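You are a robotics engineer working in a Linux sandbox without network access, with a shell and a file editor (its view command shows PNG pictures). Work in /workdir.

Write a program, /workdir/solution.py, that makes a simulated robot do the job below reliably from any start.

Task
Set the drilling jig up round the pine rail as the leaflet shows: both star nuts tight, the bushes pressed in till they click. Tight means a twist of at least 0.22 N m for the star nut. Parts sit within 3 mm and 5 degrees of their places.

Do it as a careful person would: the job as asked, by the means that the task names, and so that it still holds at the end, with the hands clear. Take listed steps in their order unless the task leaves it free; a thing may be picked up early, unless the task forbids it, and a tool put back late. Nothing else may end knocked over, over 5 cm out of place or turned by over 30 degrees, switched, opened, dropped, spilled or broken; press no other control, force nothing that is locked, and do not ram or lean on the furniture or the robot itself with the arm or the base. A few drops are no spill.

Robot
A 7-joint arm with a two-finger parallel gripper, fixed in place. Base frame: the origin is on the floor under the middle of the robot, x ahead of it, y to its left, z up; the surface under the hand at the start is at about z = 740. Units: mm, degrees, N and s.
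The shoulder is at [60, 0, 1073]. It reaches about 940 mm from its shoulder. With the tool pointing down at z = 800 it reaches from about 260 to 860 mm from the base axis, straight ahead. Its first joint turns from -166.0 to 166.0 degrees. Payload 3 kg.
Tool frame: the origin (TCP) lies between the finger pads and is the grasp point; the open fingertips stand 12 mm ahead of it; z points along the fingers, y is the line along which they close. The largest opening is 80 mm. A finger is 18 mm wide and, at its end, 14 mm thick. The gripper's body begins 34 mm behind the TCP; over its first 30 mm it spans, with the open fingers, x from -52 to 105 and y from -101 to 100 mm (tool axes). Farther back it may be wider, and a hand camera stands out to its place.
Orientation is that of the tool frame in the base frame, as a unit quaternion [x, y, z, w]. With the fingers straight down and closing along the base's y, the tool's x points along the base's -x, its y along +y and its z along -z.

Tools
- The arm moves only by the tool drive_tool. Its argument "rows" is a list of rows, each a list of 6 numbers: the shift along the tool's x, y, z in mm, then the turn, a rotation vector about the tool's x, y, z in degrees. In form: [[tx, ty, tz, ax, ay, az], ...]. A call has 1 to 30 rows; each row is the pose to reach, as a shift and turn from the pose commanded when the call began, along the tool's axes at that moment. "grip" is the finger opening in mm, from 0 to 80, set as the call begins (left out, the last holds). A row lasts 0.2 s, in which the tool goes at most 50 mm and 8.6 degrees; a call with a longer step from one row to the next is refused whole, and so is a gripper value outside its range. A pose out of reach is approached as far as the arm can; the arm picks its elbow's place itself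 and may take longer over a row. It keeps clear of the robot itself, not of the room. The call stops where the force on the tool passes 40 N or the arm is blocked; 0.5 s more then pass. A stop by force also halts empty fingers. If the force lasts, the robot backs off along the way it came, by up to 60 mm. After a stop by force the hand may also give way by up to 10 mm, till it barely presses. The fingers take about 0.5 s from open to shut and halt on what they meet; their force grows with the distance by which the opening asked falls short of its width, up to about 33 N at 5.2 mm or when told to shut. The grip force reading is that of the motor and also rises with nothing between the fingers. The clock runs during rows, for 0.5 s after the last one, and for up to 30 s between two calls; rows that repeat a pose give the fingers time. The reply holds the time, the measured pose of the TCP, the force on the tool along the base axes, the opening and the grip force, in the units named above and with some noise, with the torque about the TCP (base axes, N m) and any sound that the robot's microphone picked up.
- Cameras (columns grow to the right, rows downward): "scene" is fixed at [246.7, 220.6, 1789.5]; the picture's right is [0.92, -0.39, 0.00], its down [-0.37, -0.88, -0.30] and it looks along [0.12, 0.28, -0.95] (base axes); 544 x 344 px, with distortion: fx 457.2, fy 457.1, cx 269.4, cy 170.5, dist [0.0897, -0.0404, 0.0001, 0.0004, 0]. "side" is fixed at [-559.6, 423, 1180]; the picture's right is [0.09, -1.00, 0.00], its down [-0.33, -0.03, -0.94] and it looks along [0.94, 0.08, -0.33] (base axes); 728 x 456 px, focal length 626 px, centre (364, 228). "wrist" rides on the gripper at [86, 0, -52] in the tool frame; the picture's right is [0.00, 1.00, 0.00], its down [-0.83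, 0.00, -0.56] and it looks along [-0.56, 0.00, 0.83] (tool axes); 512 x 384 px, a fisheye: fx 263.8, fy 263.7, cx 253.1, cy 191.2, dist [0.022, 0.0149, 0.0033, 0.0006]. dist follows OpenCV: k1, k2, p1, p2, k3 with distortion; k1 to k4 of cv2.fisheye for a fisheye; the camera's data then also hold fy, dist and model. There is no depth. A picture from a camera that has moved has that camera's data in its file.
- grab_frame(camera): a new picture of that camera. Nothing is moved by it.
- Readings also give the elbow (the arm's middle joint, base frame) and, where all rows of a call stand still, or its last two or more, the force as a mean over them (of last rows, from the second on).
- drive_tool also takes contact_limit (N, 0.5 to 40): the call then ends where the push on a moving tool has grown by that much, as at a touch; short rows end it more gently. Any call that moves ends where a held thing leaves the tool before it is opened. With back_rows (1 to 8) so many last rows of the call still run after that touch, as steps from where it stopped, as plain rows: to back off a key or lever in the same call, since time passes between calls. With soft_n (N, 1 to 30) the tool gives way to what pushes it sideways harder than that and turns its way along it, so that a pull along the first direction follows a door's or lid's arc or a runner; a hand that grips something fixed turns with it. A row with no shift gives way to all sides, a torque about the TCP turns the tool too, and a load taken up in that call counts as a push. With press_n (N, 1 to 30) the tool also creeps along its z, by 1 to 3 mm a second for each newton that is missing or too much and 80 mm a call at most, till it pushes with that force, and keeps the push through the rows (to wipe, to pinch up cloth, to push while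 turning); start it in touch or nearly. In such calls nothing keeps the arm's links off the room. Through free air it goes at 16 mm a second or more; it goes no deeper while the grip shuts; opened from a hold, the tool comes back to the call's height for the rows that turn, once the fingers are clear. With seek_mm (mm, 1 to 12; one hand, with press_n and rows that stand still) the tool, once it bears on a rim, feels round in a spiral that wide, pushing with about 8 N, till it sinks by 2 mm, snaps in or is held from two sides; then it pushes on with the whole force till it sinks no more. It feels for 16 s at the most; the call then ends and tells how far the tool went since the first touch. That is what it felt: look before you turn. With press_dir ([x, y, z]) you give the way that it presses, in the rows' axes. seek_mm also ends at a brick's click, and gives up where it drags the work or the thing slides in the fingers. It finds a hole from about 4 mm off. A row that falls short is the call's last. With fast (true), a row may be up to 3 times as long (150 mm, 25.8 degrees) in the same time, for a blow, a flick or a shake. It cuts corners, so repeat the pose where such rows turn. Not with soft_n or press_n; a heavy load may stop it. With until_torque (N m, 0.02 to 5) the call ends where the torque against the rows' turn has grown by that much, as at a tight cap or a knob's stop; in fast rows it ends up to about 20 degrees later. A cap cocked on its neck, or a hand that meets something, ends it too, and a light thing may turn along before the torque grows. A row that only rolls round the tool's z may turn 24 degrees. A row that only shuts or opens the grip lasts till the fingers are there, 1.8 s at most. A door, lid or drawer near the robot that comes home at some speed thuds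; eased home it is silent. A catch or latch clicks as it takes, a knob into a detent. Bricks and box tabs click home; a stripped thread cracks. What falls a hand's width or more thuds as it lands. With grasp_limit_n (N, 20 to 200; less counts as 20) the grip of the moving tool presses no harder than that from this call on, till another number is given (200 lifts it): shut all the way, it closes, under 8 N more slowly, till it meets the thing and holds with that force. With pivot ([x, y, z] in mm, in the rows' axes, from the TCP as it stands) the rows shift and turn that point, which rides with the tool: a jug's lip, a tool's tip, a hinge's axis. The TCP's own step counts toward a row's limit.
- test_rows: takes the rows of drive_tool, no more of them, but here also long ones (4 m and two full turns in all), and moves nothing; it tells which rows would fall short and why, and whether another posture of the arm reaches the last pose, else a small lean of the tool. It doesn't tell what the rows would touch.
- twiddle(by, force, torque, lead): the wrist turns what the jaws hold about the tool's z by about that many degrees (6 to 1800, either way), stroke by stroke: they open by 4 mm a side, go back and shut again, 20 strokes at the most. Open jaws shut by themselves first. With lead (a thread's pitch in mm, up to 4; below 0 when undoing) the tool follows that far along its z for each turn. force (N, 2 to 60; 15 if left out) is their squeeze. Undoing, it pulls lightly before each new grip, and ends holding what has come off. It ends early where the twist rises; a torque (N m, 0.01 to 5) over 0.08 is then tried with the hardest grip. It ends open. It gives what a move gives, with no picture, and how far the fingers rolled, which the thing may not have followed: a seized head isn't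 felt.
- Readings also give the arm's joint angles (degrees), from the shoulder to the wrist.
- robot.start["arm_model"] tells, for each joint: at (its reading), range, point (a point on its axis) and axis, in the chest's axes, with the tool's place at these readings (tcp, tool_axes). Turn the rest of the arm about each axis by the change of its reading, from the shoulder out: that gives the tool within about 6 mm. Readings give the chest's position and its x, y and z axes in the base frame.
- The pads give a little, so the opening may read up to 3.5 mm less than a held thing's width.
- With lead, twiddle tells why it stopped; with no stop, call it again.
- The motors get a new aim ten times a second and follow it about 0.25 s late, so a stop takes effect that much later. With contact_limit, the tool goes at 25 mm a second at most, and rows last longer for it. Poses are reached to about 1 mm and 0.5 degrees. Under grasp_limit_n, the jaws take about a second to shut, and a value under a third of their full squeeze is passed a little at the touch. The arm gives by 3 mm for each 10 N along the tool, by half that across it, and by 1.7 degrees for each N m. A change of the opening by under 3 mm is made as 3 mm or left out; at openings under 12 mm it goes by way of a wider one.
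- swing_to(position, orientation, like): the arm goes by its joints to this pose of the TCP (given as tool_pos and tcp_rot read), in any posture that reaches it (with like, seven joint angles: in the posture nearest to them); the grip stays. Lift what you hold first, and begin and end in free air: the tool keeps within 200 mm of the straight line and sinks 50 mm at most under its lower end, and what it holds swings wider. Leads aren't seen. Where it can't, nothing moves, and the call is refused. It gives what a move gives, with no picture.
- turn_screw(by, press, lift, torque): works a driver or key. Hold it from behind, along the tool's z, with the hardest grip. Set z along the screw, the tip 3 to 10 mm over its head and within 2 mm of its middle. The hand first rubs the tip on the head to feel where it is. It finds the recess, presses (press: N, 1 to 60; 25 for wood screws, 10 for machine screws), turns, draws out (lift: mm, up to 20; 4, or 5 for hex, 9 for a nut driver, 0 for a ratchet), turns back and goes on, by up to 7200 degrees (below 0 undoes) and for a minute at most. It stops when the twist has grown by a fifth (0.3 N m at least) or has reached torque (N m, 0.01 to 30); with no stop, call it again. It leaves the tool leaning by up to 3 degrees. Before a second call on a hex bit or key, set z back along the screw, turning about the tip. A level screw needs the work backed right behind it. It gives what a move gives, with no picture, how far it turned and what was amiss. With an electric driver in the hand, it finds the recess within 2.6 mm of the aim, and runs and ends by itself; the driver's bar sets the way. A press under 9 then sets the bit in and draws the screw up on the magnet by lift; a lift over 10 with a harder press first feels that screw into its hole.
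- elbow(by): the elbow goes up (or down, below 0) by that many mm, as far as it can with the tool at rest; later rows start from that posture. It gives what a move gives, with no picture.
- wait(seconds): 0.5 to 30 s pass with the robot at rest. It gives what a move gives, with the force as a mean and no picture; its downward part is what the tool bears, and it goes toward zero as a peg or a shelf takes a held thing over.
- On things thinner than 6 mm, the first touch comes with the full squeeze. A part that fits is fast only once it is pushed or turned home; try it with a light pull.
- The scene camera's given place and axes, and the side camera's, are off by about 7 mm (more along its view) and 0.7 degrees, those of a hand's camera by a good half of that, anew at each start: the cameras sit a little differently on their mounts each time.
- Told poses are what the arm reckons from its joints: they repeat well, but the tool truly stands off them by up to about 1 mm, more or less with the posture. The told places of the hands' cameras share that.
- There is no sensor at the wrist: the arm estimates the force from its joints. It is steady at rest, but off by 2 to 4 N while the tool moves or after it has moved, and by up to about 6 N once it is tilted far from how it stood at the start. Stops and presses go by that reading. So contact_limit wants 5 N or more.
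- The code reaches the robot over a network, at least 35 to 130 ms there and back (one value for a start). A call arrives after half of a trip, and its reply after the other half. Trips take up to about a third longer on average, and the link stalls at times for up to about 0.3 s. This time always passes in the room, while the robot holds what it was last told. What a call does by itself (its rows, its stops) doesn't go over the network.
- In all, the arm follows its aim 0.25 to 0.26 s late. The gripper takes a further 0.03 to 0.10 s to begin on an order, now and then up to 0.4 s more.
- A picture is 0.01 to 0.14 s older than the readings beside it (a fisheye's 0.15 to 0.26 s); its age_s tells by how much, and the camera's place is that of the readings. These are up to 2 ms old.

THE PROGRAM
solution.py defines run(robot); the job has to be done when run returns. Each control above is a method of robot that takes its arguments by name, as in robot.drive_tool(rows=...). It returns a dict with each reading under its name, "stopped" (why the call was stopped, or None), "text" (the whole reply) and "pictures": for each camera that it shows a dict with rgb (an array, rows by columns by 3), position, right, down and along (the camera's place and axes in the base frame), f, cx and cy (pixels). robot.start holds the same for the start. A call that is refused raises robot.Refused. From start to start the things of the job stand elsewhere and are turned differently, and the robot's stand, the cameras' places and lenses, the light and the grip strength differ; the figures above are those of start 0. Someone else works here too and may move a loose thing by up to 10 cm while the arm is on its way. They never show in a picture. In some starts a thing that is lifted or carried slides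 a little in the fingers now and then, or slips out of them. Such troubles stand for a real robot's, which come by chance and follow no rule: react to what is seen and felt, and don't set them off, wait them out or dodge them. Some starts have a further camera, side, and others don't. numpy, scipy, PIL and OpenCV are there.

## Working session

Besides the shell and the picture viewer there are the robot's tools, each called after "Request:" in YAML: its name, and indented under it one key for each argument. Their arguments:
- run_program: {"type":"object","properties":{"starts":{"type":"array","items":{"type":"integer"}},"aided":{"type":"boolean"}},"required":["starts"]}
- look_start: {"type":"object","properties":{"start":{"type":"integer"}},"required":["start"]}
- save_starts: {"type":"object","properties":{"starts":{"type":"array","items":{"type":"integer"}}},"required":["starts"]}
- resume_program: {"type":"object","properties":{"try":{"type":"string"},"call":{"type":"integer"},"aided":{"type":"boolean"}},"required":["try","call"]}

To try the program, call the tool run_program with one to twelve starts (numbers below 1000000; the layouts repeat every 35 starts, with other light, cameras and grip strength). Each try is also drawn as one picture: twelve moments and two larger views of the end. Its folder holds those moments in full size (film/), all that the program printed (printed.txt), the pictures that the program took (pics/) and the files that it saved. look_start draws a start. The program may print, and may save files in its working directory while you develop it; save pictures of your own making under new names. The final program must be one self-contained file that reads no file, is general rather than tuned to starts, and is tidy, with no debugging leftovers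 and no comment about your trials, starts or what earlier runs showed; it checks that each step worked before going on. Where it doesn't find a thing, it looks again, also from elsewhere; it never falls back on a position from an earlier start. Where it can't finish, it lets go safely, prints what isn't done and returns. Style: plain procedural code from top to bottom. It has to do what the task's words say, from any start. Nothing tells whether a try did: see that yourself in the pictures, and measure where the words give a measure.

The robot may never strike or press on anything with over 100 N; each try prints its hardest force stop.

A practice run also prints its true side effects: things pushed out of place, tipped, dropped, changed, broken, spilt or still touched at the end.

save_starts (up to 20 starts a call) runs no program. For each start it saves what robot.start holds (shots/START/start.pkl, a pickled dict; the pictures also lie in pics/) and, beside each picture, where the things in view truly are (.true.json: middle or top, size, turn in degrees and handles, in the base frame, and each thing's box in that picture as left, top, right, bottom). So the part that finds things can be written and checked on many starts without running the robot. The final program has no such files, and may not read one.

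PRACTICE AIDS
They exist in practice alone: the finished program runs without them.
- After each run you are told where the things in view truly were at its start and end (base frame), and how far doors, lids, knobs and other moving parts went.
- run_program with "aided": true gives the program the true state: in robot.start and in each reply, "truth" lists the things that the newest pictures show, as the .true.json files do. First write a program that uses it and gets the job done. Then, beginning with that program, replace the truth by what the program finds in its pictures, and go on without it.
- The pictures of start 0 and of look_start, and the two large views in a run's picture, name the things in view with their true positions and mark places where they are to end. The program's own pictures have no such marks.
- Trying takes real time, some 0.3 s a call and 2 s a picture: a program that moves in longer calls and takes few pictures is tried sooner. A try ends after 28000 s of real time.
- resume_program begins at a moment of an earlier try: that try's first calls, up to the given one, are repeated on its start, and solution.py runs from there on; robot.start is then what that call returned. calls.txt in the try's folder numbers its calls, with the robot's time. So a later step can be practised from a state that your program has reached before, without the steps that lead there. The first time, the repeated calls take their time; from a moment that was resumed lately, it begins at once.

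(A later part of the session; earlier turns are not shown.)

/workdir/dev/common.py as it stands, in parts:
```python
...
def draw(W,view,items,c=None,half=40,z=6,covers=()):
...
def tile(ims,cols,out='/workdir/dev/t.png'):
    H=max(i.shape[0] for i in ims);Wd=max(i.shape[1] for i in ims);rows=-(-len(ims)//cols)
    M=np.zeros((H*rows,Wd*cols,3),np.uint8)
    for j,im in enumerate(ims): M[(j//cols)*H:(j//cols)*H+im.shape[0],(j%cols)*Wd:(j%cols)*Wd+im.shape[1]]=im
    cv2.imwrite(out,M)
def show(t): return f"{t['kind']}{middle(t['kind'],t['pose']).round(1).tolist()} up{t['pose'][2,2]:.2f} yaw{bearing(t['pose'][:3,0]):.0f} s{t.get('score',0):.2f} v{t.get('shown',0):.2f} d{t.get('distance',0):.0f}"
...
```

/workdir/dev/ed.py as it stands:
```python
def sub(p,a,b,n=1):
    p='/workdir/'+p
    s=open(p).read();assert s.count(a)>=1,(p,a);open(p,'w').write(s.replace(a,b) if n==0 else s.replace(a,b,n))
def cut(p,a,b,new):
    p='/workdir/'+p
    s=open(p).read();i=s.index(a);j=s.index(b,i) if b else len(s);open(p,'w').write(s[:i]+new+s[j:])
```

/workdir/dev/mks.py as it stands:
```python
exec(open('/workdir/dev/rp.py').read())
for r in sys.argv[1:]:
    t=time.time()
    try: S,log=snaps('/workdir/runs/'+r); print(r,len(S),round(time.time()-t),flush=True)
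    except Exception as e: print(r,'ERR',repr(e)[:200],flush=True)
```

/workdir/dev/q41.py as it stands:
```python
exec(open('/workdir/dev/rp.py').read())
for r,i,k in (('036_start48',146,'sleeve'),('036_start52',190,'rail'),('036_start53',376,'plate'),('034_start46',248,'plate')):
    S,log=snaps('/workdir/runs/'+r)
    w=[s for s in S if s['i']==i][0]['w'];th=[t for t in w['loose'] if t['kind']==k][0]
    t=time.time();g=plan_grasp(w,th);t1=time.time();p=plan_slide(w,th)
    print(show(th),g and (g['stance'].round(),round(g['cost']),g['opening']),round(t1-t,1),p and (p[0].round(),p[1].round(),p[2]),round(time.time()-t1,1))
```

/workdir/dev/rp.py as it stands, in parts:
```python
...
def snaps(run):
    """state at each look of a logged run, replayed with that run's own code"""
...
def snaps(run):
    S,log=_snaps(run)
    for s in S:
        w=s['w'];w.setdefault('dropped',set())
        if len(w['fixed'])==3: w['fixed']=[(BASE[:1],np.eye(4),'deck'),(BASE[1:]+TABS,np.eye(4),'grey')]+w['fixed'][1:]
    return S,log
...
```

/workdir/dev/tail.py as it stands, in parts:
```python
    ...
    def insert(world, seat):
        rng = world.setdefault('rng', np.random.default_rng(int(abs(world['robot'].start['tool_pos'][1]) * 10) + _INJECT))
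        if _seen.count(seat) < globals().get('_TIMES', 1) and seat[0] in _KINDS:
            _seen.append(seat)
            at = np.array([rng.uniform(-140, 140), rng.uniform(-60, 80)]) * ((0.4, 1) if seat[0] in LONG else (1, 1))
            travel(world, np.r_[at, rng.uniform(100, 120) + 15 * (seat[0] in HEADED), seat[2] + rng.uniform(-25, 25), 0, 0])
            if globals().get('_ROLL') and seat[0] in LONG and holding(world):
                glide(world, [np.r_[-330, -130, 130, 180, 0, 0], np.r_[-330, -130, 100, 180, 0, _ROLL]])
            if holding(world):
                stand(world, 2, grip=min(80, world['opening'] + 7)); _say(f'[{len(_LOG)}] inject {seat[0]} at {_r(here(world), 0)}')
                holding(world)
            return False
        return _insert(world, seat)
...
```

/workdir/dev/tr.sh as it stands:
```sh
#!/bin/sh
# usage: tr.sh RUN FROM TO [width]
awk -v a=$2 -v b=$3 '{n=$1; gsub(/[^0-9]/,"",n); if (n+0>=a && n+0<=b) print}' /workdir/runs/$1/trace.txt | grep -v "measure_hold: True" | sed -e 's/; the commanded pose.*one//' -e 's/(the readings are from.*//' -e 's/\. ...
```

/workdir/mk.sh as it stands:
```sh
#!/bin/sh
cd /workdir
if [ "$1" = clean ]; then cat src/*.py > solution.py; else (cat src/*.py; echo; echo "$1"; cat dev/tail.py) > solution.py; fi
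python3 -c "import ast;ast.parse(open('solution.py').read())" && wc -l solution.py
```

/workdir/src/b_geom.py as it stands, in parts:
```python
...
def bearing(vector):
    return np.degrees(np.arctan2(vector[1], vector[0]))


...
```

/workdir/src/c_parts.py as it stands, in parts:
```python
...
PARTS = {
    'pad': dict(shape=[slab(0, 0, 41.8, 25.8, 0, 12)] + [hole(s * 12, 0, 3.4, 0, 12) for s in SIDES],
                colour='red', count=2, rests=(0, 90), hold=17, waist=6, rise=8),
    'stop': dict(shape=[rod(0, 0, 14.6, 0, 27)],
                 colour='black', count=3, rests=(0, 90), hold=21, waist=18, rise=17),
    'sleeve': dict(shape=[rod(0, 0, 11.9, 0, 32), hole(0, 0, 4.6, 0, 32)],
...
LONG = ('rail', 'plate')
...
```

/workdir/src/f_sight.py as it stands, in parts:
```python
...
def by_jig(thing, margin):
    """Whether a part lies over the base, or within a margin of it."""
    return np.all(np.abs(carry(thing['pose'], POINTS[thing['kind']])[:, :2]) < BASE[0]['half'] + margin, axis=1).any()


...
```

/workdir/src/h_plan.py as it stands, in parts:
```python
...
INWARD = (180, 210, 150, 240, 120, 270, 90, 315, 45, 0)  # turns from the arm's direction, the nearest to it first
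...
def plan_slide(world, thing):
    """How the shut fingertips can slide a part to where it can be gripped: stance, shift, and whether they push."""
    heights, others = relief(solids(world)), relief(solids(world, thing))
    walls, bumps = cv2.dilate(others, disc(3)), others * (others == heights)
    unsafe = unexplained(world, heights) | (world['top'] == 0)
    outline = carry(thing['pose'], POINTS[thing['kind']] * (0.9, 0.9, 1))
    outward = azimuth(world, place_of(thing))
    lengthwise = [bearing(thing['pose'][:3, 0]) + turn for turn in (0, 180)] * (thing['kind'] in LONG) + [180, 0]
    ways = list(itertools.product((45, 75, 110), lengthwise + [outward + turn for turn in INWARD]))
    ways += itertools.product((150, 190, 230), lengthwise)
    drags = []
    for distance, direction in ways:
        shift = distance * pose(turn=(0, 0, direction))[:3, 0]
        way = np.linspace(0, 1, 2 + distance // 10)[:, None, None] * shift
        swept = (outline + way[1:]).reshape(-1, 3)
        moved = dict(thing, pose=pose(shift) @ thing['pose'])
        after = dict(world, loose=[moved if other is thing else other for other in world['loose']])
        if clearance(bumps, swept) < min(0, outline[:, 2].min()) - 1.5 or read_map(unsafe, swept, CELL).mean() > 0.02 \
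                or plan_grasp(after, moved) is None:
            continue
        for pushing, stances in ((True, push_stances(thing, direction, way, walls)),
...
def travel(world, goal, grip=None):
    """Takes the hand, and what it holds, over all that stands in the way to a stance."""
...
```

```bash
cd /workdir && python3 - <<'E'
exec(open('dev/ed.py').read())
sub('src/h_plan.py','''    ways = list(itertools.product((45, 75, 110), lengthwise + [outward + turn for turn in INWARD]))
    ways += itertools.product((150, 190, 230), lengthwise)
    drags = []
    for distance, direction in ways:
''','''    near = list(itertools.product((45, 75, 110), lengthwise + [outward + turn for turn in INWARD]))
    far = list(itertools.product((150, 190, 230), lengthwise))
    drags = []
    for distance, direction in far + near if thing['kind'] in LONG and by_jig(thing, 20) else near + far:
''')
sub('dev/tail.py',"            travel(world, np.r_[at,","            if globals().get('_GAP'): at = np.array([at[0], rng.uniform(62, 95) if seat[0] not in LONG else rng.uniform(45, 80)])\n            travel(world, np.r_[at,")
E
python3 dev/q41.py; awk 'length>120' src/*.py; ./mk.sh "_INJECT=4;_GAP=1;_GROUPS=[('pad','sleeve','nut','rail'),('stop','bush','plate')]"
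```

```text
sleeve[-66.1, 86.7, 11.9] up0.00 yaw-101 s0.95 v0.98 d235 None 0.6 (array([-112.,   82.,   25.,   90.,    0.,    0.]), array([45.,  0.,  0.]), True) 0.4
rail[-62.5, 77.2, 23.9] up0.85 yaw-178 s0.96 v1.00 d214 None 0.9 (array([ 76.,  81.,  31., -88.,   0.,   0.]), array([-150.,   -5.,   -0.]), True) 0.5
plate[40.3, 86.4, 14.6] up0.89 yaw-180 s0.94 v1.00 d240 None 1.2 (array([ 209.,   82.,   25., -270.,    0.,    0.]), array([-150.,   -0.,   -0.]), True) 0.8
plate[-2.9, 85.3, 14.1] up0.90 yaw-180 s0.98 v1.00 d234 None 1.3 (array([155.,  81.,  18., -90.,   0.,   0.]), array([-150.,   -1.,   -0.]), True) 0.9
1884 solution.py
```

Request:
run_program:
  starts: [48,52,53,54,55,56]

```text
start 48: the program ran to its end; ended at 2002 s after 810 calls; force stops 0; side effects: none; picture: runs/037_start48/film.png
truly, at the start (base frame, mm): rest pad middle [367.0, 629.0, 746.0], turned 16.0 degrees; rest pad middle [287.0, 426.0, 746.0], turned 93.0 degrees; round locating stop middle [644.0, 161.0, 753.0], turned 143.0 degrees; round locating stop middle [780.0, 333.0, 753.0], turned 2.0 degrees; round locating stop middle [366.0, 760.0, 753.0], turned 148.0 degrees; pine rail blank middle [166.0, 477.0, 750.0], turned -96.0 degrees; spacer sleeve middle [444.0, 697.0, 756.0], turned -46.0 degrees; spacer sleeve middle [320.0, 503.0, 756.0], turned -150.0 degrees; drill plate middle [601.0, 467.0, 759.0], turned -45.0 degrees; drill bush middle [532.0, 145.0, 751.0], turned -151.0 degrees; drill bush middle [543.0, 204.0, 751.0], turned 18.0 degrees; star nut middle [360.0, 360.0, 754.0], turned 74.0 degrees; star nut middle [585.0, 32.0, 754.0], turned 23.0 degrees
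truly, at the end (base frame, mm): rest pad middle [470.0, 423.0, 762.0], turned -45.0 degrees; rest pad middle [557.0, 336.0, 762.0], turned 135.0 degrees; round locating stop middle [487.0, 353.0, 769.0], turned -5.0 degrees; round locating stop middle [497.0, 451.0, 769.0], turned -11.0 degrees; round locating stop middle [585.0, 363.0, 769.0], turned 111.0 degrees; pine rail blank middle [514.0, 379.0, 778.0], turned -45.0 degrees; spacer sleeve middle [594.0, 300.0, 772.0], turned -80.0 degrees; spacer sleeve middle [434.0, 460.0, 772.0], turned -149.0 degrees; drill plate middle [514.0, 379.0, 793.0], turned 135.0 degrees; drill bush middle [465.0, 429.0, 801.0], turned -58.0 degrees; drill bush middle [564.0, 330.0, 801.0], turned -39.0 degrees; star nut middle [434.0, 460.0, 812.0], turned 6.0 degrees; star nut middle [594.0, 300.0, 812.0], turned 6.0 degrees; jig leaflet middle [686.0, 659.0, 873.0], turned -46.0 degrees
The stop has slipped out of the fingers.
The stop has slipped out of the fingers.
The stop has slipped out of the fingers.
The sleeve has slipped out of the fingers.
The plate has slipped out of the fingers.
The bush has slipped out of the fingers.
The bush has slipped out of the fingers.
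The jig is set up.

start 52: the program ran to its end; ended at 366 s after 180 calls; force stops 0; side effects: none; picture: runs/037_start52/film.png
truly, at the start (base frame, mm): rest pad middle [297.0, 396.0, 746.0], turned 156.0 degrees; rest pad middle [376.0, 383.0, 746.0], turned 140.0 degrees; round locating stop middle [790.0, 326.0, 753.0], turned -140.0 degrees; round locating stop middle [554.0, 176.0, 753.0], turned 11.0 degrees; round locating stop middle [415.0, 723.0, 753.0], turned 0.0 degrees; pine rail blank middle [190.0, 624.0, 750.0], turned -55.0 degrees; spacer sleeve middle [250.0, 698.0, 756.0], turned 146.0 degrees; spacer sleeve middle [329.0, 597.0, 756.0], turned 154.0 degrees; drill plate middle [601.0, 537.0, 759.0], turned -45.0 degrees; drill bush middle [712.0, 176.0, 751.0], turned 163.0 degrees; drill bush middle [843.0, 405.0, 751.0], turned 57.0 degrees; star nut middle [712.0, 371.0, 754.0], turned 72.0 degrees; star nut middle [459.0, 320.0, 754.0], turned -176.0 degrees
truly, at the end (base frame, mm): rest pad middle [558.0, 406.0, 762.0], turned 135.0 degrees; rest pad middle [470.0, 494.0, 762.0], turned 134.0 degrees; round locating stop middle [576.0, 630.0, 755.0], turned -42.0 degrees; round locating stop middle [497.0, 521.0, 769.0], turned 68.0 degrees; round locating stop middle [585.0, 434.0, 769.0], turned -1.0 degrees; pine rail blank middle [190.0, 624.0, 750.0], turned -55.0 degrees; spacer sleeve middle [250.0, 698.0, 756.0], turned 146.0 degrees; spacer sleeve middle [329.0, 597.0, 756.0], turned 154.0 degrees; drill plate middle [117.0, 548.0, 745.0], turned -65.0 degrees; drill bush middle [712.0, 176.0, 751.0], turned 163.0 degrees; drill bush middle [843.0, 405.0, 751.0], turned 57.0 degrees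; star nut middle [712.0, 371.0, 754.0], turned 72.0 degrees; star nut middle [459.0, 320.0, 754.0], turned -176.0 degrees; jig leaflet middle [637.0, 746.0, 873.0], turned -54.0 degrees
The stop has slipped out of the fingers.
The stop has slipped out of the fingers.
Not done: stop, sleeve, sleeve, rail, plate, nut, nut, bush, bush.

start 53: the program ran to its end; ended at 1312 s after 546 calls; force stops 0; side effects: none; picture: runs/037_start53/film.png
truly, at the start (base frame, mm): rest pad middle [288.0, 598.0, 746.0], turned 98.0 degrees; rest pad middle [642.0, 515.0, 746.0], turned 126.0 degrees; round locating stop middle [862.0, 209.0, 753.0], turned -112.0 degrees; round locating stop middle [596.0, -4.0, 753.0], turned 68.0 degrees; round locating stop middle [522.0, 590.0, 753.0], turned -36.0 degrees; pine rail blank middle [273.0, 481.0, 750.0], turned -30.0 degrees; spacer sleeve middle [432.0, 596.0, 756.0], turned 174.0 degrees; spacer sleeve middle [416.0, 659.0, 756.0], turned 10.0 degrees; drill plate middle [636.0, 431.0, 759.0], turned -45.0 degrees; drill bush middle [510.0, 259.0, 751.0], turned -63.0 degrees; drill bush middle [525.0, 197.0, 751.0], turned 85.0 degrees; star nut middle [551.0, 132.0, 754.0], turned -47.0 degrees; star nut middle [789.0, 331.0, 754.0], turned -153.0 degrees
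truly, at the end (base frame, mm): rest pad middle [505.0, 388.0, 762.0], turned -45.0 degrees; rest pad middle [593.0, 301.0, 762.0], turned -45.0 degrees; round locating stop middle [522.0, 317.0, 769.0], turned -88.0 degrees; round locating stop middle [533.0, 415.0, 769.0], turned 66.0 degrees; round locating stop middle [620.0, 328.0, 769.0], turned -34.0 degrees; pine rail blank middle [550.0, 344.0, 778.0], turned -45.0 degrees; spacer sleeve middle [629.0, 264.0, 772.0], turned 98.0 degrees; spacer sleeve middle [469.0, 424.0, 772.0], turned -35.0 degrees; drill plate middle [549.0, 345.0, 793.0], turned -45.0 degrees; drill bush middle [500.0, 394.0, 801.0], turned 27.0 degrees; drill bush middle [599.0, 295.0, 801.0], turned -20.0 degrees; star nut middle [470.0, 424.0, 812.0], turned -116.0 degrees; star nut middle [629.0, 264.0, 812.0], turned 2.0 degrees; jig leaflet middle [820.0, 539.0, 873.0], turned -43.0 degrees
The pad has slipped out of the fingers.
The pad has slipped out of the fingers.
The sleeve has slipped out of the fingers.
The sleeve has slipped out of the fingers.
The rail has slipped out of the fingers.
The nut has slipped out of the fingers.
The nut has slipped out of the fingers.
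The jig is set up.

start 54: the program ran to its end; ended at 1298 s after 509 calls; force stops 0; side effects: none; picture: runs/037_start54/film.png
truly, at the start (base frame, mm): rest pad middle [290.0, 588.0, 746.0], turned 98.0 degrees; rest pad middle [239.0, 455.0, 746.0], turned -100.0 degrees; round locating stop middle [658.0, 155.0, 753.0], turned -91.0 degrees; round locating stop middle [449.0, 231.0, 753.0], turned -69.0 degrees; round locating stop middle [386.0, 599.0, 753.0], turned 80.0 degrees; pine rail blank middle [338.0, 312.0, 750.0], turned -47.0 degrees; spacer sleeve middle [463.0, 684.0, 756.0], turned 90.0 degrees; spacer sleeve middle [437.0, 632.0, 756.0], turned 137.0 degrees; drill plate middle [601.0, 467.0, 759.0], turned -45.0 degrees; drill bush middle [830.0, 188.0, 751.0], turned -68.0 degrees; drill bush middle [668.0, 45.0, 751.0], turned 126.0 degrees; star nut middle [450.0, 98.0, 754.0], turned 102.0 degrees; star nut middle [778.0, 254.0, 754.0], turned -101.0 degrees
truly, at the end (base frame, mm): rest pad middle [470.0, 423.0, 762.0], turned -45.0 degrees; rest pad middle [558.0, 336.0, 762.0], turned -45.0 degrees; round locating stop middle [497.0, 451.0, 769.0], turned -90.0 degrees; round locating stop middle [487.0, 353.0, 769.0], turned -127.0 degrees; round locating stop middle [585.0, 363.0, 769.0], turned 79.0 degrees; pine rail blank middle [514.0, 381.0, 778.0], turned -45.0 degrees; spacer sleeve middle [434.0, 460.0, 772.0], turned 44.0 degrees; spacer sleeve middle [594.0, 300.0, 772.0], turned 61.0 degrees; drill plate middle [514.0, 380.0, 793.0], turned -45.0 degrees; drill bush middle [563.0, 330.0, 801.0], turned -99.0 degrees; drill bush middle [464.0, 429.0, 801.0], turned -128.0 degrees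; star nut middle [434.0, 460.0, 812.0], turned 67.0 degrees; star nut middle [594.0, 300.0, 812.0], turned 67.0 degrees; jig leaflet middle [751.0, 598.0, 873.0], turned -54.0 degrees
The pad has slipped out of the fingers.
The pad has slipped out of the fingers.
The sleeve has slipped out of the fingers.
The sleeve has slipped out of the fingers.
The rail has slipped out of the fingers.
The nut has slipped out of the fingers.
The nut has slipped out of the fingers.
The jig is set up.

start 55: the program ran to its end; ended at 974 s after 410 calls; force stops 0; side effects: none; picture: runs/037_start55/film.png
truly, at the start (base frame, mm): rest pad middle [742.0, 505.0, 746.0], turned -8.0 degrees; rest pad middle [745.0, 401.0, 746.0], turned 103.0 degrees; round locating stop middle [670.0, -48.0, 753.0], turned -33.0 degrees; round locating stop middle [387.0, -86.0, 753.0], turned 179.0 degrees; round locating stop middle [691.0, 349.0, 753.0], turned -13.0 degrees; pine rail blank middle [597.0, 456.0, 750.0], turned 27.0 degrees; spacer sleeve middle [431.0, 410.0, 756.0], turned 19.0 degrees; spacer sleeve middle [446.0, 182.0, 756.0], turned -152.0 degrees; drill plate middle [705.0, 155.0, 759.0], turned -90.0 degrees; drill bush middle [649.0, -197.0, 751.0], turned 98.0 degrees; drill bush middle [555.0, -231.0, 751.0], turned 93.0 degrees; star nut middle [465.0, 81.0, 754.0], turned 77.0 degrees; star nut middle [850.0, -73.0, 754.0], turned -38.0 degrees
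truly, at the end (base frame, mm): rest pad middle [582.0, 93.0, 762.0], turned -90.0 degrees; rest pad middle [582.0, 217.0, 762.0], turned -90.0 degrees; round locating stop middle [621.0, 217.0, 769.0], turned -34.0 degrees; round locating stop middle [544.0, 155.0, 769.0], turned 179.0 degrees; round locating stop middle [621.0, 93.0, 769.0], turned -11.0 degrees; pine rail blank middle [582.0, 154.0, 778.0], turned -90.0 degrees; spacer sleeve middle [582.0, 268.0, 772.0], turned -56.0 degrees; spacer sleeve middle [582.0, 41.0, 772.0], turned 29.0 degrees; drill plate middle [582.0, 155.0, 793.0], turned -90.0 degrees; drill bush middle [649.0, -197.0, 751.0], turned 98.0 degrees; drill bush middle [555.0, -231.0, 751.0], turned 93.0 degrees; star nut middle [582.0, 268.0, 812.0], turned -39.0 degrees; star nut middle [668.0, 237.0, 756.0], turned -146.0 degrees; jig leaflet middle [917.0, 189.0, 873.0], turned -95.0 degrees
The pad has slipped out of the fingers.
The pad has slipped out of the fingers.
The sleeve has slipped out of the fingers.
The sleeve has slipped out of the fingers.
The rail has slipped out of the fingers.
The nut has slipped out of the fingers.
The nut has slipped out of the fingers.
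Not done: nut, bush, bush.

start 56: the program ran to its end; ended at 259 s after 135 calls; force stops 0; side effects: none; picture: runs/037_start56/film.png
truly, at the start (base frame, mm): rest pad middle [370.0, 285.0, 746.0], turned -39.0 degrees; rest pad middle [279.0, 714.0, 746.0], turned 96.0 degrees; round locating stop middle [595.0, 139.0, 753.0], turned 58.0 degrees; round locating stop middle [707.0, 106.0, 753.0], turned -9.0 degrees; round locating stop middle [365.0, 362.0, 753.0], turned 148.0 degrees; pine rail blank middle [390.0, 763.0, 750.0], turned 143.0 degrees; spacer sleeve middle [337.0, 588.0, 756.0], turned -70.0 degrees; spacer sleeve middle [315.0, 529.0, 756.0], turned 166.0 degrees; drill plate middle [566.0, 502.0, 759.0], turned -45.0 degrees; drill bush middle [448.0, 272.0, 751.0], turned 155.0 degrees; drill bush middle [785.0, 233.0, 751.0], turned 0.0 degrees; star nut middle [518.0, 132.0, 754.0], turned 72.0 degrees; star nut middle [620.0, 75.0, 754.0], turned 147.0 degrees
truly, at the end (base frame, mm): rest pad middle [458.0, 565.0, 746.0], turned -120.0 degrees; rest pad middle [435.0, 459.0, 762.0], turned -45.0 degrees; round locating stop middle [595.0, 139.0, 753.0], turned 58.0 degrees; round locating stop middle [707.0, 106.0, 753.0], turned -9.0 degrees; round locating stop middle [365.0, 362.0, 753.0], turned 148.0 degrees; pine rail blank middle [390.0, 763.0, 750.0], turned 143.0 degrees; spacer sleeve middle [337.0, 588.0, 756.0], turned -70.0 degrees; spacer sleeve middle [315.0, 529.0, 756.0], turned 166.0 degrees; drill plate middle [566.0, 502.0, 759.0], turned -45.0 degrees; drill bush middle [448.0, 272.0, 751.0], turned 155.0 degrees; drill bush middle [785.0, 233.0, 751.0], turned 0.0 degrees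; star nut middle [518.0, 132.0, 754.0], turned 72.0 degrees; star nut middle [620.0, 75.0, 754.0], turned 147.0 degrees; jig leaflet middle [647.0, 744.0, 873.0], turned -43.0 degrees; lock ring middle [148.0, 838.0, 748.0], turned -45.0 degrees; thumb nut middle [79.0, 779.0, 747.0], turned -45.0 degrees
The pad has slipped out of the fingers.
The pad has slipped out of the fingers.
Not done: pad, stop, stop, stop, sleeve, sleeve, rail, plate, nut, nut, bush, bush.
```

```bash
cd /workdir; dev/tr.sh 037_start52 95 300 140 | head -22; echo; dev/tr.sh 037_start55 352 420 140 | head -18;  echo; dev/tr.sh 037_start56 60 420 140 | head -18; grep -c "slide_free: True" runs/037*/trace.txt; export OMP_NUM_THREADS=1 OPENBLAS_NUM_THREADS=1; (python3 dev/mks.py 037_start52 037_start56 > dev/m1.log 2>&1 &) ; python3 dev/mks.py 037_start55; sleep 5; cat dev/m1.log
```

```text
[95] pick_up: stop[284,105,13] up1.00 yaw0 s0.93 -> [284,105,21,90,10,0] direct=False m7 cost 108
[99] put_down: [259,-60,79,64,9,-0]
[106] pick_up: stop[260,-58,13] up1.00 yaw65 s0.70 -> [260,-59,21,64,0,0] direct=True m7 cost 2
[108] inject stop at [-52,72,104,-255,0,-0]
[112] search: stop[-70,163,13] up1.00 yaw-0 s0.81; stop[-263,124,13] up1.00 yaw0 s1.00
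[119] pick_up: stop[-263,124,13] up1.00 yaw0 s1.00 -> [-261,123,21,90,10,0] direct=False m7 cost 110
[123] put_down: [-220,39,80,-252,10,0]
[130] pick_up: stop[-220,42,13] up1.00 yaw108 s0.70 -> [-220,41,21,108,0,0] direct=True m7 cost 2
[134] insert: True off [0,0,0,359,-0,-0]
[138] seated: stop True [0,0,-0] tilt 0.5
[140] pick_up: stop[-70,163,13] up1.00 yaw-0 s0.81 FAILED
[140] make_room: False
[140] slide_free: False [-70,163,82,90,10,0]
[144] search: stop[-74,168,14] up0.00 yaw-100 s0.84
[146] pick_up: stop[-74,168,14] up0.00 yaw-100 s0.84 FAILED
[146] make_room: False
[146] slide_free: False [-75,168,76,80,9,0]
[150] search: stop[-72,161,13] up1.00 yaw0 s0.86
[152] pick_up: stop[-72,161,13] up1.00 yaw0 s0.86 FAILED
[159] pick_up: plate[0,124,19] up1.00 yaw179 s1.02 -> [-29,124,27,-180,0,-7] direct=False m2 cost 199
[163] put_down: [-380,-200,75,-199,0,0]
[163] make_room: True

[362] tighten: True [-113,-1,83,-249,0,0]
[366] seated: nut True [-0,-0,-0] tilt 0.8
[373] pick_up: nut[227,268,14] up1.00 yaw-8 s0.98 -> [225,269,26,171,20,0] direct=False m7 cost 122
[377] put_down: [300,120,88,77,19,0]
[385] pick_up: nut[301,120,17] up1.00 yaw77 s0.70 -> [301,121,26,76,0,0] direct=True m7 cost 2
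[387] inject nut at [-82,84,117,73,-0,0]
[395] search: nut[-83,85,14] up0.47 yaw83 s0.93
[395] make_room: False
[395] slide_free: False [-85,82,153,9,-14,0]
[399] search: nut[-82,84,16] up0.50 yaw85 s0.89
[399] make_room: False
[399] slide_free: False [-289,124,275,89,-0,0]
[403] search: nut[-81,84,14] up0.47 yaw83 s0.94
[403] make_room: False
[403] slide_free: False [-288,123,274,89,-0,0]
[407] search: nut[-91,81,29] up0.54 yaw86 s0.90
[407] make_room: False
[409] slide_free: True [-31,81,94,-90,-0,-0]

[80] insert: True off [-0,-0,4,359,-0,0]
[84] seated: pad True [-0,-0,0] tilt 0.5
[94] pick_up: pad[18,93,23] up0.54 yaw90 s0.96 FAILED
[101] pick_up: pad[18,91,23] up0.54 yaw89 s0.99 -> [18,85,23,87,0,-1] direct=False m7 cost 116
[105] put_down: [-319,-60,77,-239,-45,-0]
[112] pick_up: pad[-322,-55,11] up0.98 yaw121 s0.70 -> [-321,-57,17,-239,0,0] direct=True m7 cost 2
[114] inject pad at [-93,74,115,72,-0,-0]
[122] search: pad[-120,90,6] up1.00 yaw-165 s1.01
[122] make_room: False
[122] slide_free: False [-100,70,162,10,-15,0]
[126] search: pad[-120,90,6] up1.00 yaw-165 s0.96
[126] make_room: False
[126] slide_free: False [-289,116,282,-269,-0,-0]
[130] search: pad[-120,90,6] up1.00 yaw-165 s0.98
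[130] make_room: False
[130] slide_free: False [-289,116,282,-269,-0,0]
[134] search: pad[-120,91,6] up1.00 yaw-165 s0.99
[134] make_room: False
runs/037_start48/trace.txt:1
runs/037_start52/trace.txt:1
runs/037_start53/trace.txt:0
runs/037_start54/trace.txt:0
runs/037_start55/trace.txt:1
runs/037_start56/trace.txt:0
037_start55 106 129
037_start52 55 69
037_start56 45 65
```

```bash
cd /workdir && dev/tr.sh 037_start52 163 300 140 | head -22; cat > dev/q40.py <<'E'
exec(open('/workdir/dev/rp.py').read())
ims=[]
for r,I,k in (('037_start52',(140,144,146,165,170,176),'stop'),('037_start55',(391,393,395),'nut'),('037_start56',(118,120,124),'pad')):
    S,log=snaps('/workdir/runs/'+r)
    for i in I:
        s,n=min(zip(S,S[1:]),key=lambda p:abs(p[0]['i']-i))
        T=[t for t in n['w']['loose'] if t['kind']==k];print(r,s['i'],s['fn'][:2],[show(t) for t in T])
        ims.append(draw(s['w'],s['view'],[(PARTS[k]['shape'],t['pose']) for t in T],None,0,1))
    print(s['w']['fixed'][3][1][:3,3].round(),bearing(s['w']['fixed'][3][1][:3,0]),s['w']['shoulder'].round())
tile(ims,3)
E
python3 dev/q40.py
```

```text
[163] put_down: [-380,-200,75,-199,0,0]
[163] make_room: True
[163] make_room: False
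[163] slide_free: False [-380,-200,75,-199,0,0]
[173] search: stop[-64,170,14] up0.00 yaw-65 s0.83
[173] make_room: False
[179] slide_free: True [-51,169,87,89,15,-0]
037_start52 140 ['pick_up', 'fetch'] []
037_start52 144 ['search', 'fetch'] ['stop[-74.2, 168.5, 14.5] up0.00 yaw-100 s0.84 v1.00 d406']
037_start52 146 ['pick_up', 'fetch'] []
037_start52 165 ['search', 'fetch'] []
037_start52 169 ['search', 'fetch'] []
037_start52 173 ['search', 'fetch'] ['stop[-64.0, 170.5, 14.5] up0.00 yaw-65 s0.83 v0.97 d413']
[-136.  203.    0.] -9.615959994503955 [  -5. -639.  333.]
037_start55 391 ['search', 'fetch'] ['nut[-82.7, 85.6, 14.9] up0.47 yaw83 s0.96 v1.00 d230']
037_start55 393 ['search', 'fetch'] ['nut[-83.0, 85.3, 14.9] up0.47 yaw83 s0.93 v1.00 d230']
037_start55 395 ['search', 'fetch'] []
[-44. 242.   0.] -4.86812124568934 [ 158. -521.  333.]
037_start56 118 ['search', 'fetch'] ['pad[-120.9, 90.8, 6.0] up1.00 yaw-165 s1.01 v0.95 d246']
037_start56 120 ['search', 'fetch'] ['pad[-120.9, 90.8, 6.0] up1.00 yaw-165 s1.01 v0.95 d246']
037_start56 124 ['search', 'fetch'] []
[-111.  257.    0.] 2.149412066887634 [  -2. -589.  333.]
```

View /workdir/dev/t.png

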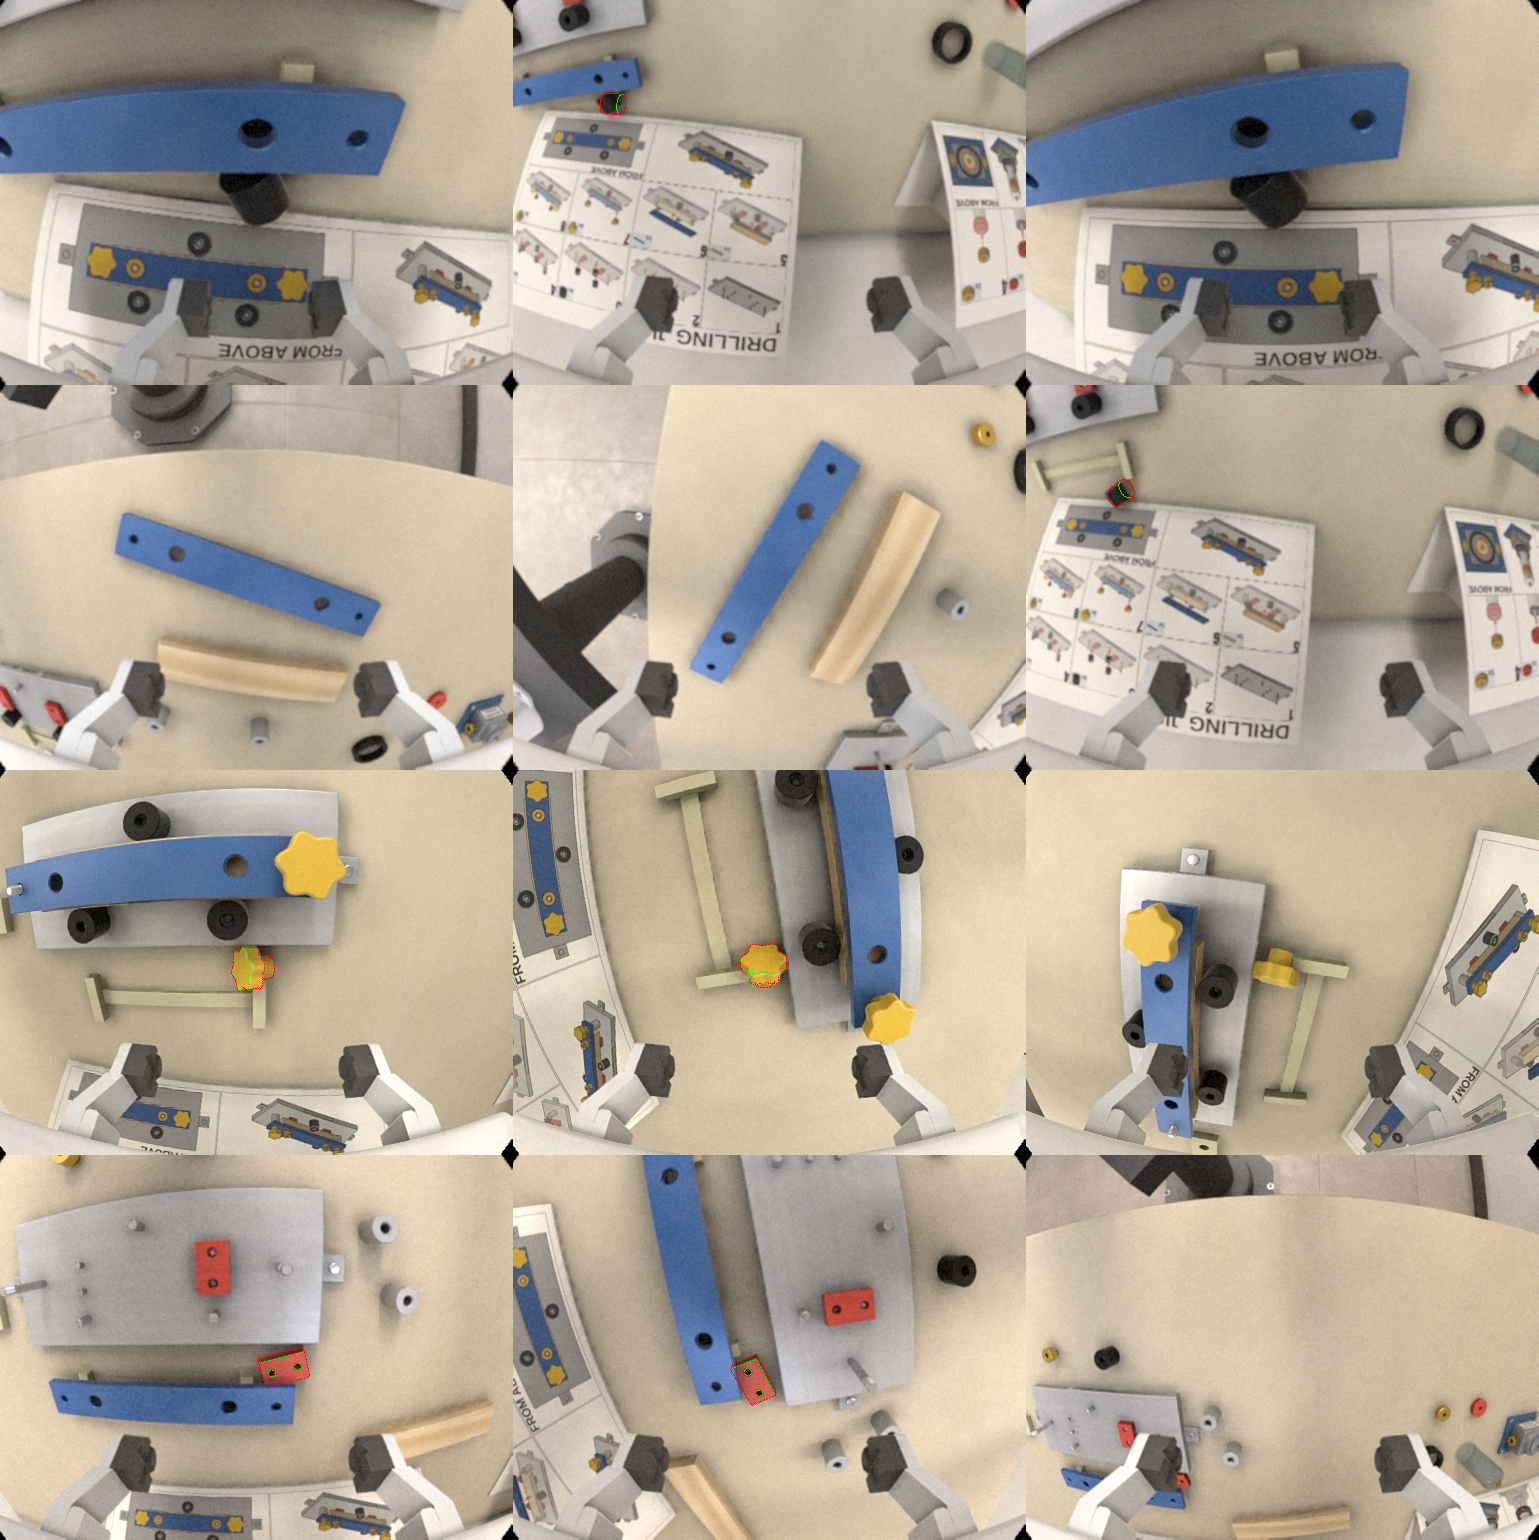

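```bash
cd /workdir && wc -l src/*.py && cat mk.sh && cat src/a_head.py src/b_geom.py src/c_parts.py
```

```text
   13 src/a_head.py
  156 src/b_geom.py
   68 src/c_parts.py
  145 src/d_cam.py
  159 src/e_move.py
  396 src/f_sight.py
  151 src/g_survey.py
  276 src/h_plan.py
  437 src/i_work.py
 1801 total
#!/bin/sh
cd /workdir
if [ "$1" = clean ]; then cat src/*.py > solution.py; else (cat src/*.py; echo; echo "$1"; cat dev/tail.py) > solution.py; fi
python3 -c "import ast;ast.parse(open('solution.py').read())" && wc -l solution.py
"""Sets the drilling jig up round the pine rail, in the leaflet's order.

Lengths are in mm. A pose is a 4 x 4 matrix. The jig's frame lies on the table under the middle of the
base, x along the rail, y toward the leaflet, z up. Everything is measured with the hand camera, by
fitting the edges of the parts' shapes to its pictures; the camera's mount is calibrated on the base.
"""
import itertools

import cv2
import numpy as np
from scipy.ndimage import median_filter
from scipy.spatial.transform import Rotation


# ---------------------------------------------------------------- poses and shapes

def pose(place=(0, 0, 0), turn=(0, 0, 0)):
    """Pose from a place and a rotation vector in degrees."""
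    out = np.eye(4)
    out[:3, :3] = cv2.Rodrigues(np.radians(np.array(turn, float)))[0]
    out[:3, 3] = place
    return out


def inverse(frame):
    out = np.eye(4)
    out[:3, :3] = frame[:3, :3].T
    out[:3, 3] = -frame[:3, :3].T @ frame[:3, 3]
    return out


def carry(frame, points):
    return np.asarray(points, float) @ frame[:3, :3].T + frame[:3, 3]


def turn_of(frame):
    return Rotation.from_matrix(frame[:3, :3]).as_rotvec(degrees=True)


def bearing(vector):
    return np.degrees(np.arctan2(vector[1], vector[0]))


def elevation(vector):
    return np.degrees(np.arctan2(vector[2], np.hypot(vector[0], vector[1])))


def wrap(angle, period=360):
    return (angle + period / 2) % period - period / 2


def unit(vectors):
    return vectors / (np.linalg.norm(vectors, axis=-1, keepdims=True) + 1e-12)


def best_of(scored):
    """The item with the highest score, of pairs of a score and an item."""
    return max(scored, key=lambda pair: pair[0], default=(0, None))[1]


def rod(x, y, radius, low, high):
    """An upright cylinder."""
    return {'at': np.array([x, y], float), 'radius': radius, 'low': low, 'high': high}


def slab(x, y, length, width, low, high):
    """An upright box."""
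    return {'at': np.array([x, y], float), 'half': np.array([length, width]) / 2, 'low': low, 'high': high}


def hole(x, y, radius, low, high):
    """An upright bore, of which only the rims count."""
    return dict(rod(x, y, radius, low, high), hole=True)


def rim(piece, step):
    """Points round a piece's outline, about a step apart, and their outward normals."""
    if 'half' in piece:
        corners = np.array([[1, -1], [1, 1], [-1, 1], [-1, -1], [1, -1]]) * piece['half']
        points, normals = [], []
        for a, b in zip(corners[:-1], corners[1:]):
            count = max(2, int(np.linalg.norm(b - a) / step))
            points.append(a + (b - a) * ((np.arange(count) + 0.5) / count)[:, None])
            normals.append(np.tile(unit(np.array([b[1] - a[1], a[0] - b[0]])), (count, 1)))
        return np.vstack(points) + piece['at'], np.vstack(normals)
    angle = np.linspace(0, 2 * np.pi, max(12, int(7 * piece['radius'] / step)), endpoint=False)
    radius = piece['radius'] + piece.get('lobes', 0) * np.cos(6 * angle)
    points = radius[:, None] * np.c_[np.cos(angle), np.sin(angle)]
    along = np.roll(points, -1, 0) - np.roll(points, 1, 0)
    return points + piece['at'], unit(np.c_[along[:, 1], -along[:, 0]])


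def shape_points(shape, step=3):
    """Points on the upper and lower rims of a shape's solid pieces."""
    return np.vstack([np.c_[points, np.full(len(points), z)] for piece in shape if not piece.get('hole')
                      for points in rim(piece, step)[:1] for z in (piece['low'], piece['high'])])


def uprights(piece, eye):
    """The places and outward normals of a piece's upright edges that show from an eye."""
    if 'half' in piece:
        signs = np.array([[1, -1], [1, 1], [-1, 1], [-1, -1]])
        points = signs * piece['half'] + piece['at']
        facing = signs * (eye[:2] - points) > 0
        keep = facing.sum(1) == 1
        return points[keep], signs[keep] * 0.7071
    if 'lobes' in piece:
        points, normals = rim(piece, 0.5)
        facing = np.sum(normals * (eye[:2] - points), 1) > 0
        keep = (facing != np.roll(facing, 1)) & (np.linalg.norm(points - piece['at'], axis=1) > piece['radius'])
        return points[keep], normals[keep]
    away = eye[:2] - piece['at']
    spread = np.arccos(min(1.0, piece['radius'] / (np.linalg.norm(away) + 1e-9)))
    angle = np.arctan2(away[1], away[0]) + np.array([-spread, spread] if spread > 0.5 else [])
    normals = np.c_[np.cos(angle), np.sin(angle)]
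    return piece['at'] + piece['radius'] * normals, normals


def shape_edges(shape, eye, step):
    """Edge points of a shape seen from an eye: places, tangents, outward directions, whether on the outline."""
    found = []
    for piece in shape:
        points, normals = rim(piece, step)
        side = np.sum(normals * (eye[:2] - points), 1) > 0
        count = len(points)
        for z, sign in ((piece['high'], 1), (piece['low'], -1)):
            face = sign * (eye[2] - z) > 0
            keep = np.full(count, face) if piece.get('hole') else side | face
            outward = np.c_[normals, np.full(count, sign * (0.0 if face else 1.0))]
            block = np.c_[points, np.full(count, z), -normals[:, 1], normals[:, 0], np.zeros(count),
                          outward, (side != face) & (not piece.get('hole'))]
            found.append(block[keep])
        if not piece.get('hole'):
            levels = np.arange(piece['low'] + step / 2, piece['high'], step)
            for point, normal in zip(*uprights(piece, eye)):
                block = np.tile(np.r_[point, 0, 0, 0, 1, normal, 0, 1], (len(levels), 1))
                block[:, 2] = levels
                found.append(block)
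    table = np.vstack(found)
    return table[:, :3], table[:, 3:6], table[:, 6:9], table[:, 9] > 0


def entry(shape, frame, eye, points, grow=0.0):
    """How far along each line from the eye to a point it first meets the shape (1 at the point, inf if never)."""
    back = inverse(frame)
    start = carry(back, eye)
    line = carry(back, points) - start
    line[np.abs(line) < 1e-9] = 1e-9
    first = np.full(line.shape[:-1], np.inf)
    for piece in shape:
        if piece.get('hole'):
            continue
        origin = start[:2] - piece['at']
        a, b = (piece['low'] - grow - start[2]) / line[..., 2], (piece['high'] + grow - start[2]) / line[..., 2]
        near, far = np.minimum(a, b), np.maximum(a, b)
        if 'half' in piece:
            for k in (0, 1):
                half = piece['half'][k] + grow
                a, b = (-half - origin[k]) / line[..., k], (half - origin[k]) / line[..., k]
                near, far = np.maximum(near, np.minimum(a, b)), np.minimum(far, np.maximum(a, b))
        else:
            square = line[..., 0] ** 2 + line[..., 1] ** 2
            middle = -(line[..., :2] @ origin) / square
            room = middle ** 2 - (origin @ origin - (piece['radius'] + grow) ** 2) / square
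            root = np.sqrt(np.maximum(room, 0))
            near, far = np.maximum(near, middle - root), np.where(room > 0, np.minimum(far, middle + root), -1)
        first = np.where((near < far) & (far > 0), np.minimum(first, near), first)
    return first


# ---------------------------------------------------------------- the jig and its parts

TABLE_HEIGHT = 740.0
SIDES = (-1, 1)
DECK = 16.0
STUD_X, STUD_TOP = 113.0, 69.5
PAD_X, STOP_Y, BUSH_X = 62.0, 38.3, 70.0
STOP_PLACES = [(-PAD_X, STOP_Y), (PAD_X, STOP_Y), (0.0, -STOP_Y)]
BASE = ([slab(0, 0, 299.5, 129.5, 0, DECK)]
        + [rod(s * STUD_X, 0, 3.9, DECK, STUD_TOP) for s in SIDES]
        + [rod(s * PAD_X, t * 12, 2.8, DECK, 23.6) for s in SIDES for t in SIDES]
        + [rod(x, y, 3.9, DECK, 33) for x, y in STOP_PLACES])
TABS = [slab(s * 160, 0, 23, 24, 0, 5) for s in SIDES] + [rod(s * 160, 0, 5.5, 5, 9) for s in SIDES]
RACKS = ([slab(255, 23, 110, 42, 0, 14)] + [slab(s * 84, 123, 12, 56, 0, 14) for s in SIDES]
         + [slab(s * 84, 123 + t * 24.5, 12, 7, 14, 20) for s in SIDES for t in SIDES])
# The leaflet is a tent card. Its frame lies in its bottom edge and leans back with its face.
LEAFLET_WIDTH, LEAFLET_LEAN = 420.0, 26.5
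LEAFLET_FACE = [slab(0, 0.5, LEAFLET_WIDTH, 1, 0, 297)]
LEAFLET = [slab(0, 77, LEAFLET_WIDTH + 12, 150, 0, 300)]

# Each part stands on z = 0 of its own frame, the way up that it is fitted, with its length along x.
# rests: the turns about x in which it can lie on a level top. hold: the height of the grasp point when it
# is fitted. waist: where it is taken when it lies otherwise. rise: how far it goes down on to its seat.
PARTS = {
    'pad': dict(shape=[slab(0, 0, 41.8, 25.8, 0, 12)] + [hole(s * 12, 0, 3.4, 0, 12) for s in SIDES],
                colour='red', count=2, rests=(0, 90), hold=17, waist=6, rise=8),
    'stop': dict(shape=[rod(0, 0, 14.6, 0, 27)],
                 colour='black', count=3, rests=(0, 90), hold=21, waist=18, rise=17),
    'sleeve': dict(shape=[rod(0, 0, 11.9, 0, 32), hole(0, 0, 4.6, 0, 32)],
                   colour='grey', count=2, rests=(0, 90), hold=27, waist=19, rise=54),
    'rail': dict(shape=[slab(0, 0, 199.8, 44.8, 0, 20)],
                 colour='wood', count=1, rests=(0, 90), hold=17, waist=10, rise=20),
    'plate': dict(shape=[slab(0, 0, 259.8, 39.8, 0, 10)] + [hole(s * STUD_X, 0, 4.4, 0, 10) for s in SIDES]
                  + [hole(s * BUSH_X, 0, 7.0, 0, 10) for s in SIDES],
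                  colour='blue', count=1, rests=(0,), hold=13.5, waist=5, rise=22),
    'nut': dict(shape=[rod(0, 0, 9.5, 0, 15.5), dict(rod(0, 0, 17.5, 15.5, 28), lobes=2.2)],
                colour='yellow', count=2, rests=(0, 62, 90, 180), hold=26, waist=22, rise=5),
    'bush': dict(shape=[rod(0, 0, 6.5, 0, 9.5), rod(0, 0, 11.8, 9.5, 23)],
                 colour='yellow', count=2, rests=(0, 90, 180), hold=23, waist=17.5, rise=9),
}
ROUND = ('stop', 'sleeve', 'nut', 'bush')
HEADED = ('nut', 'bush')
LONG = ('rail', 'plate')
POINTS = {kind: shape_points(part['shape']) for kind, part in PARTS.items()}
SIZE = {kind: np.ptp(points, axis=0) for kind, points in POINTS.items()}


def middle(kind, frame):
    return carry(frame, (0, 0, SIZE[kind][2] / 2))


def lowest(kind, frame):
    return carry(frame, POINTS[kind])[:, 2].min()


def resting(kind, rest, yaw, place):
    """The pose of a part that lies on a level top, its middle over a place of that top."""
    frame = pose(turn=(0, 0, yaw)) @ pose(turn=(rest, 0, 0))
    frame[:3, 3] = np.subtract(place, np.r_[middle(kind, frame)[:2], lowest(kind, frame)])
    return frame


def nudged(kind, frame, shift, turn):
    """A part's pose, shifted and turned about its middle."""
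    centre = middle(kind, frame)
    return pose(centre + shift, turn) @ pose(-centre) @ frame
```

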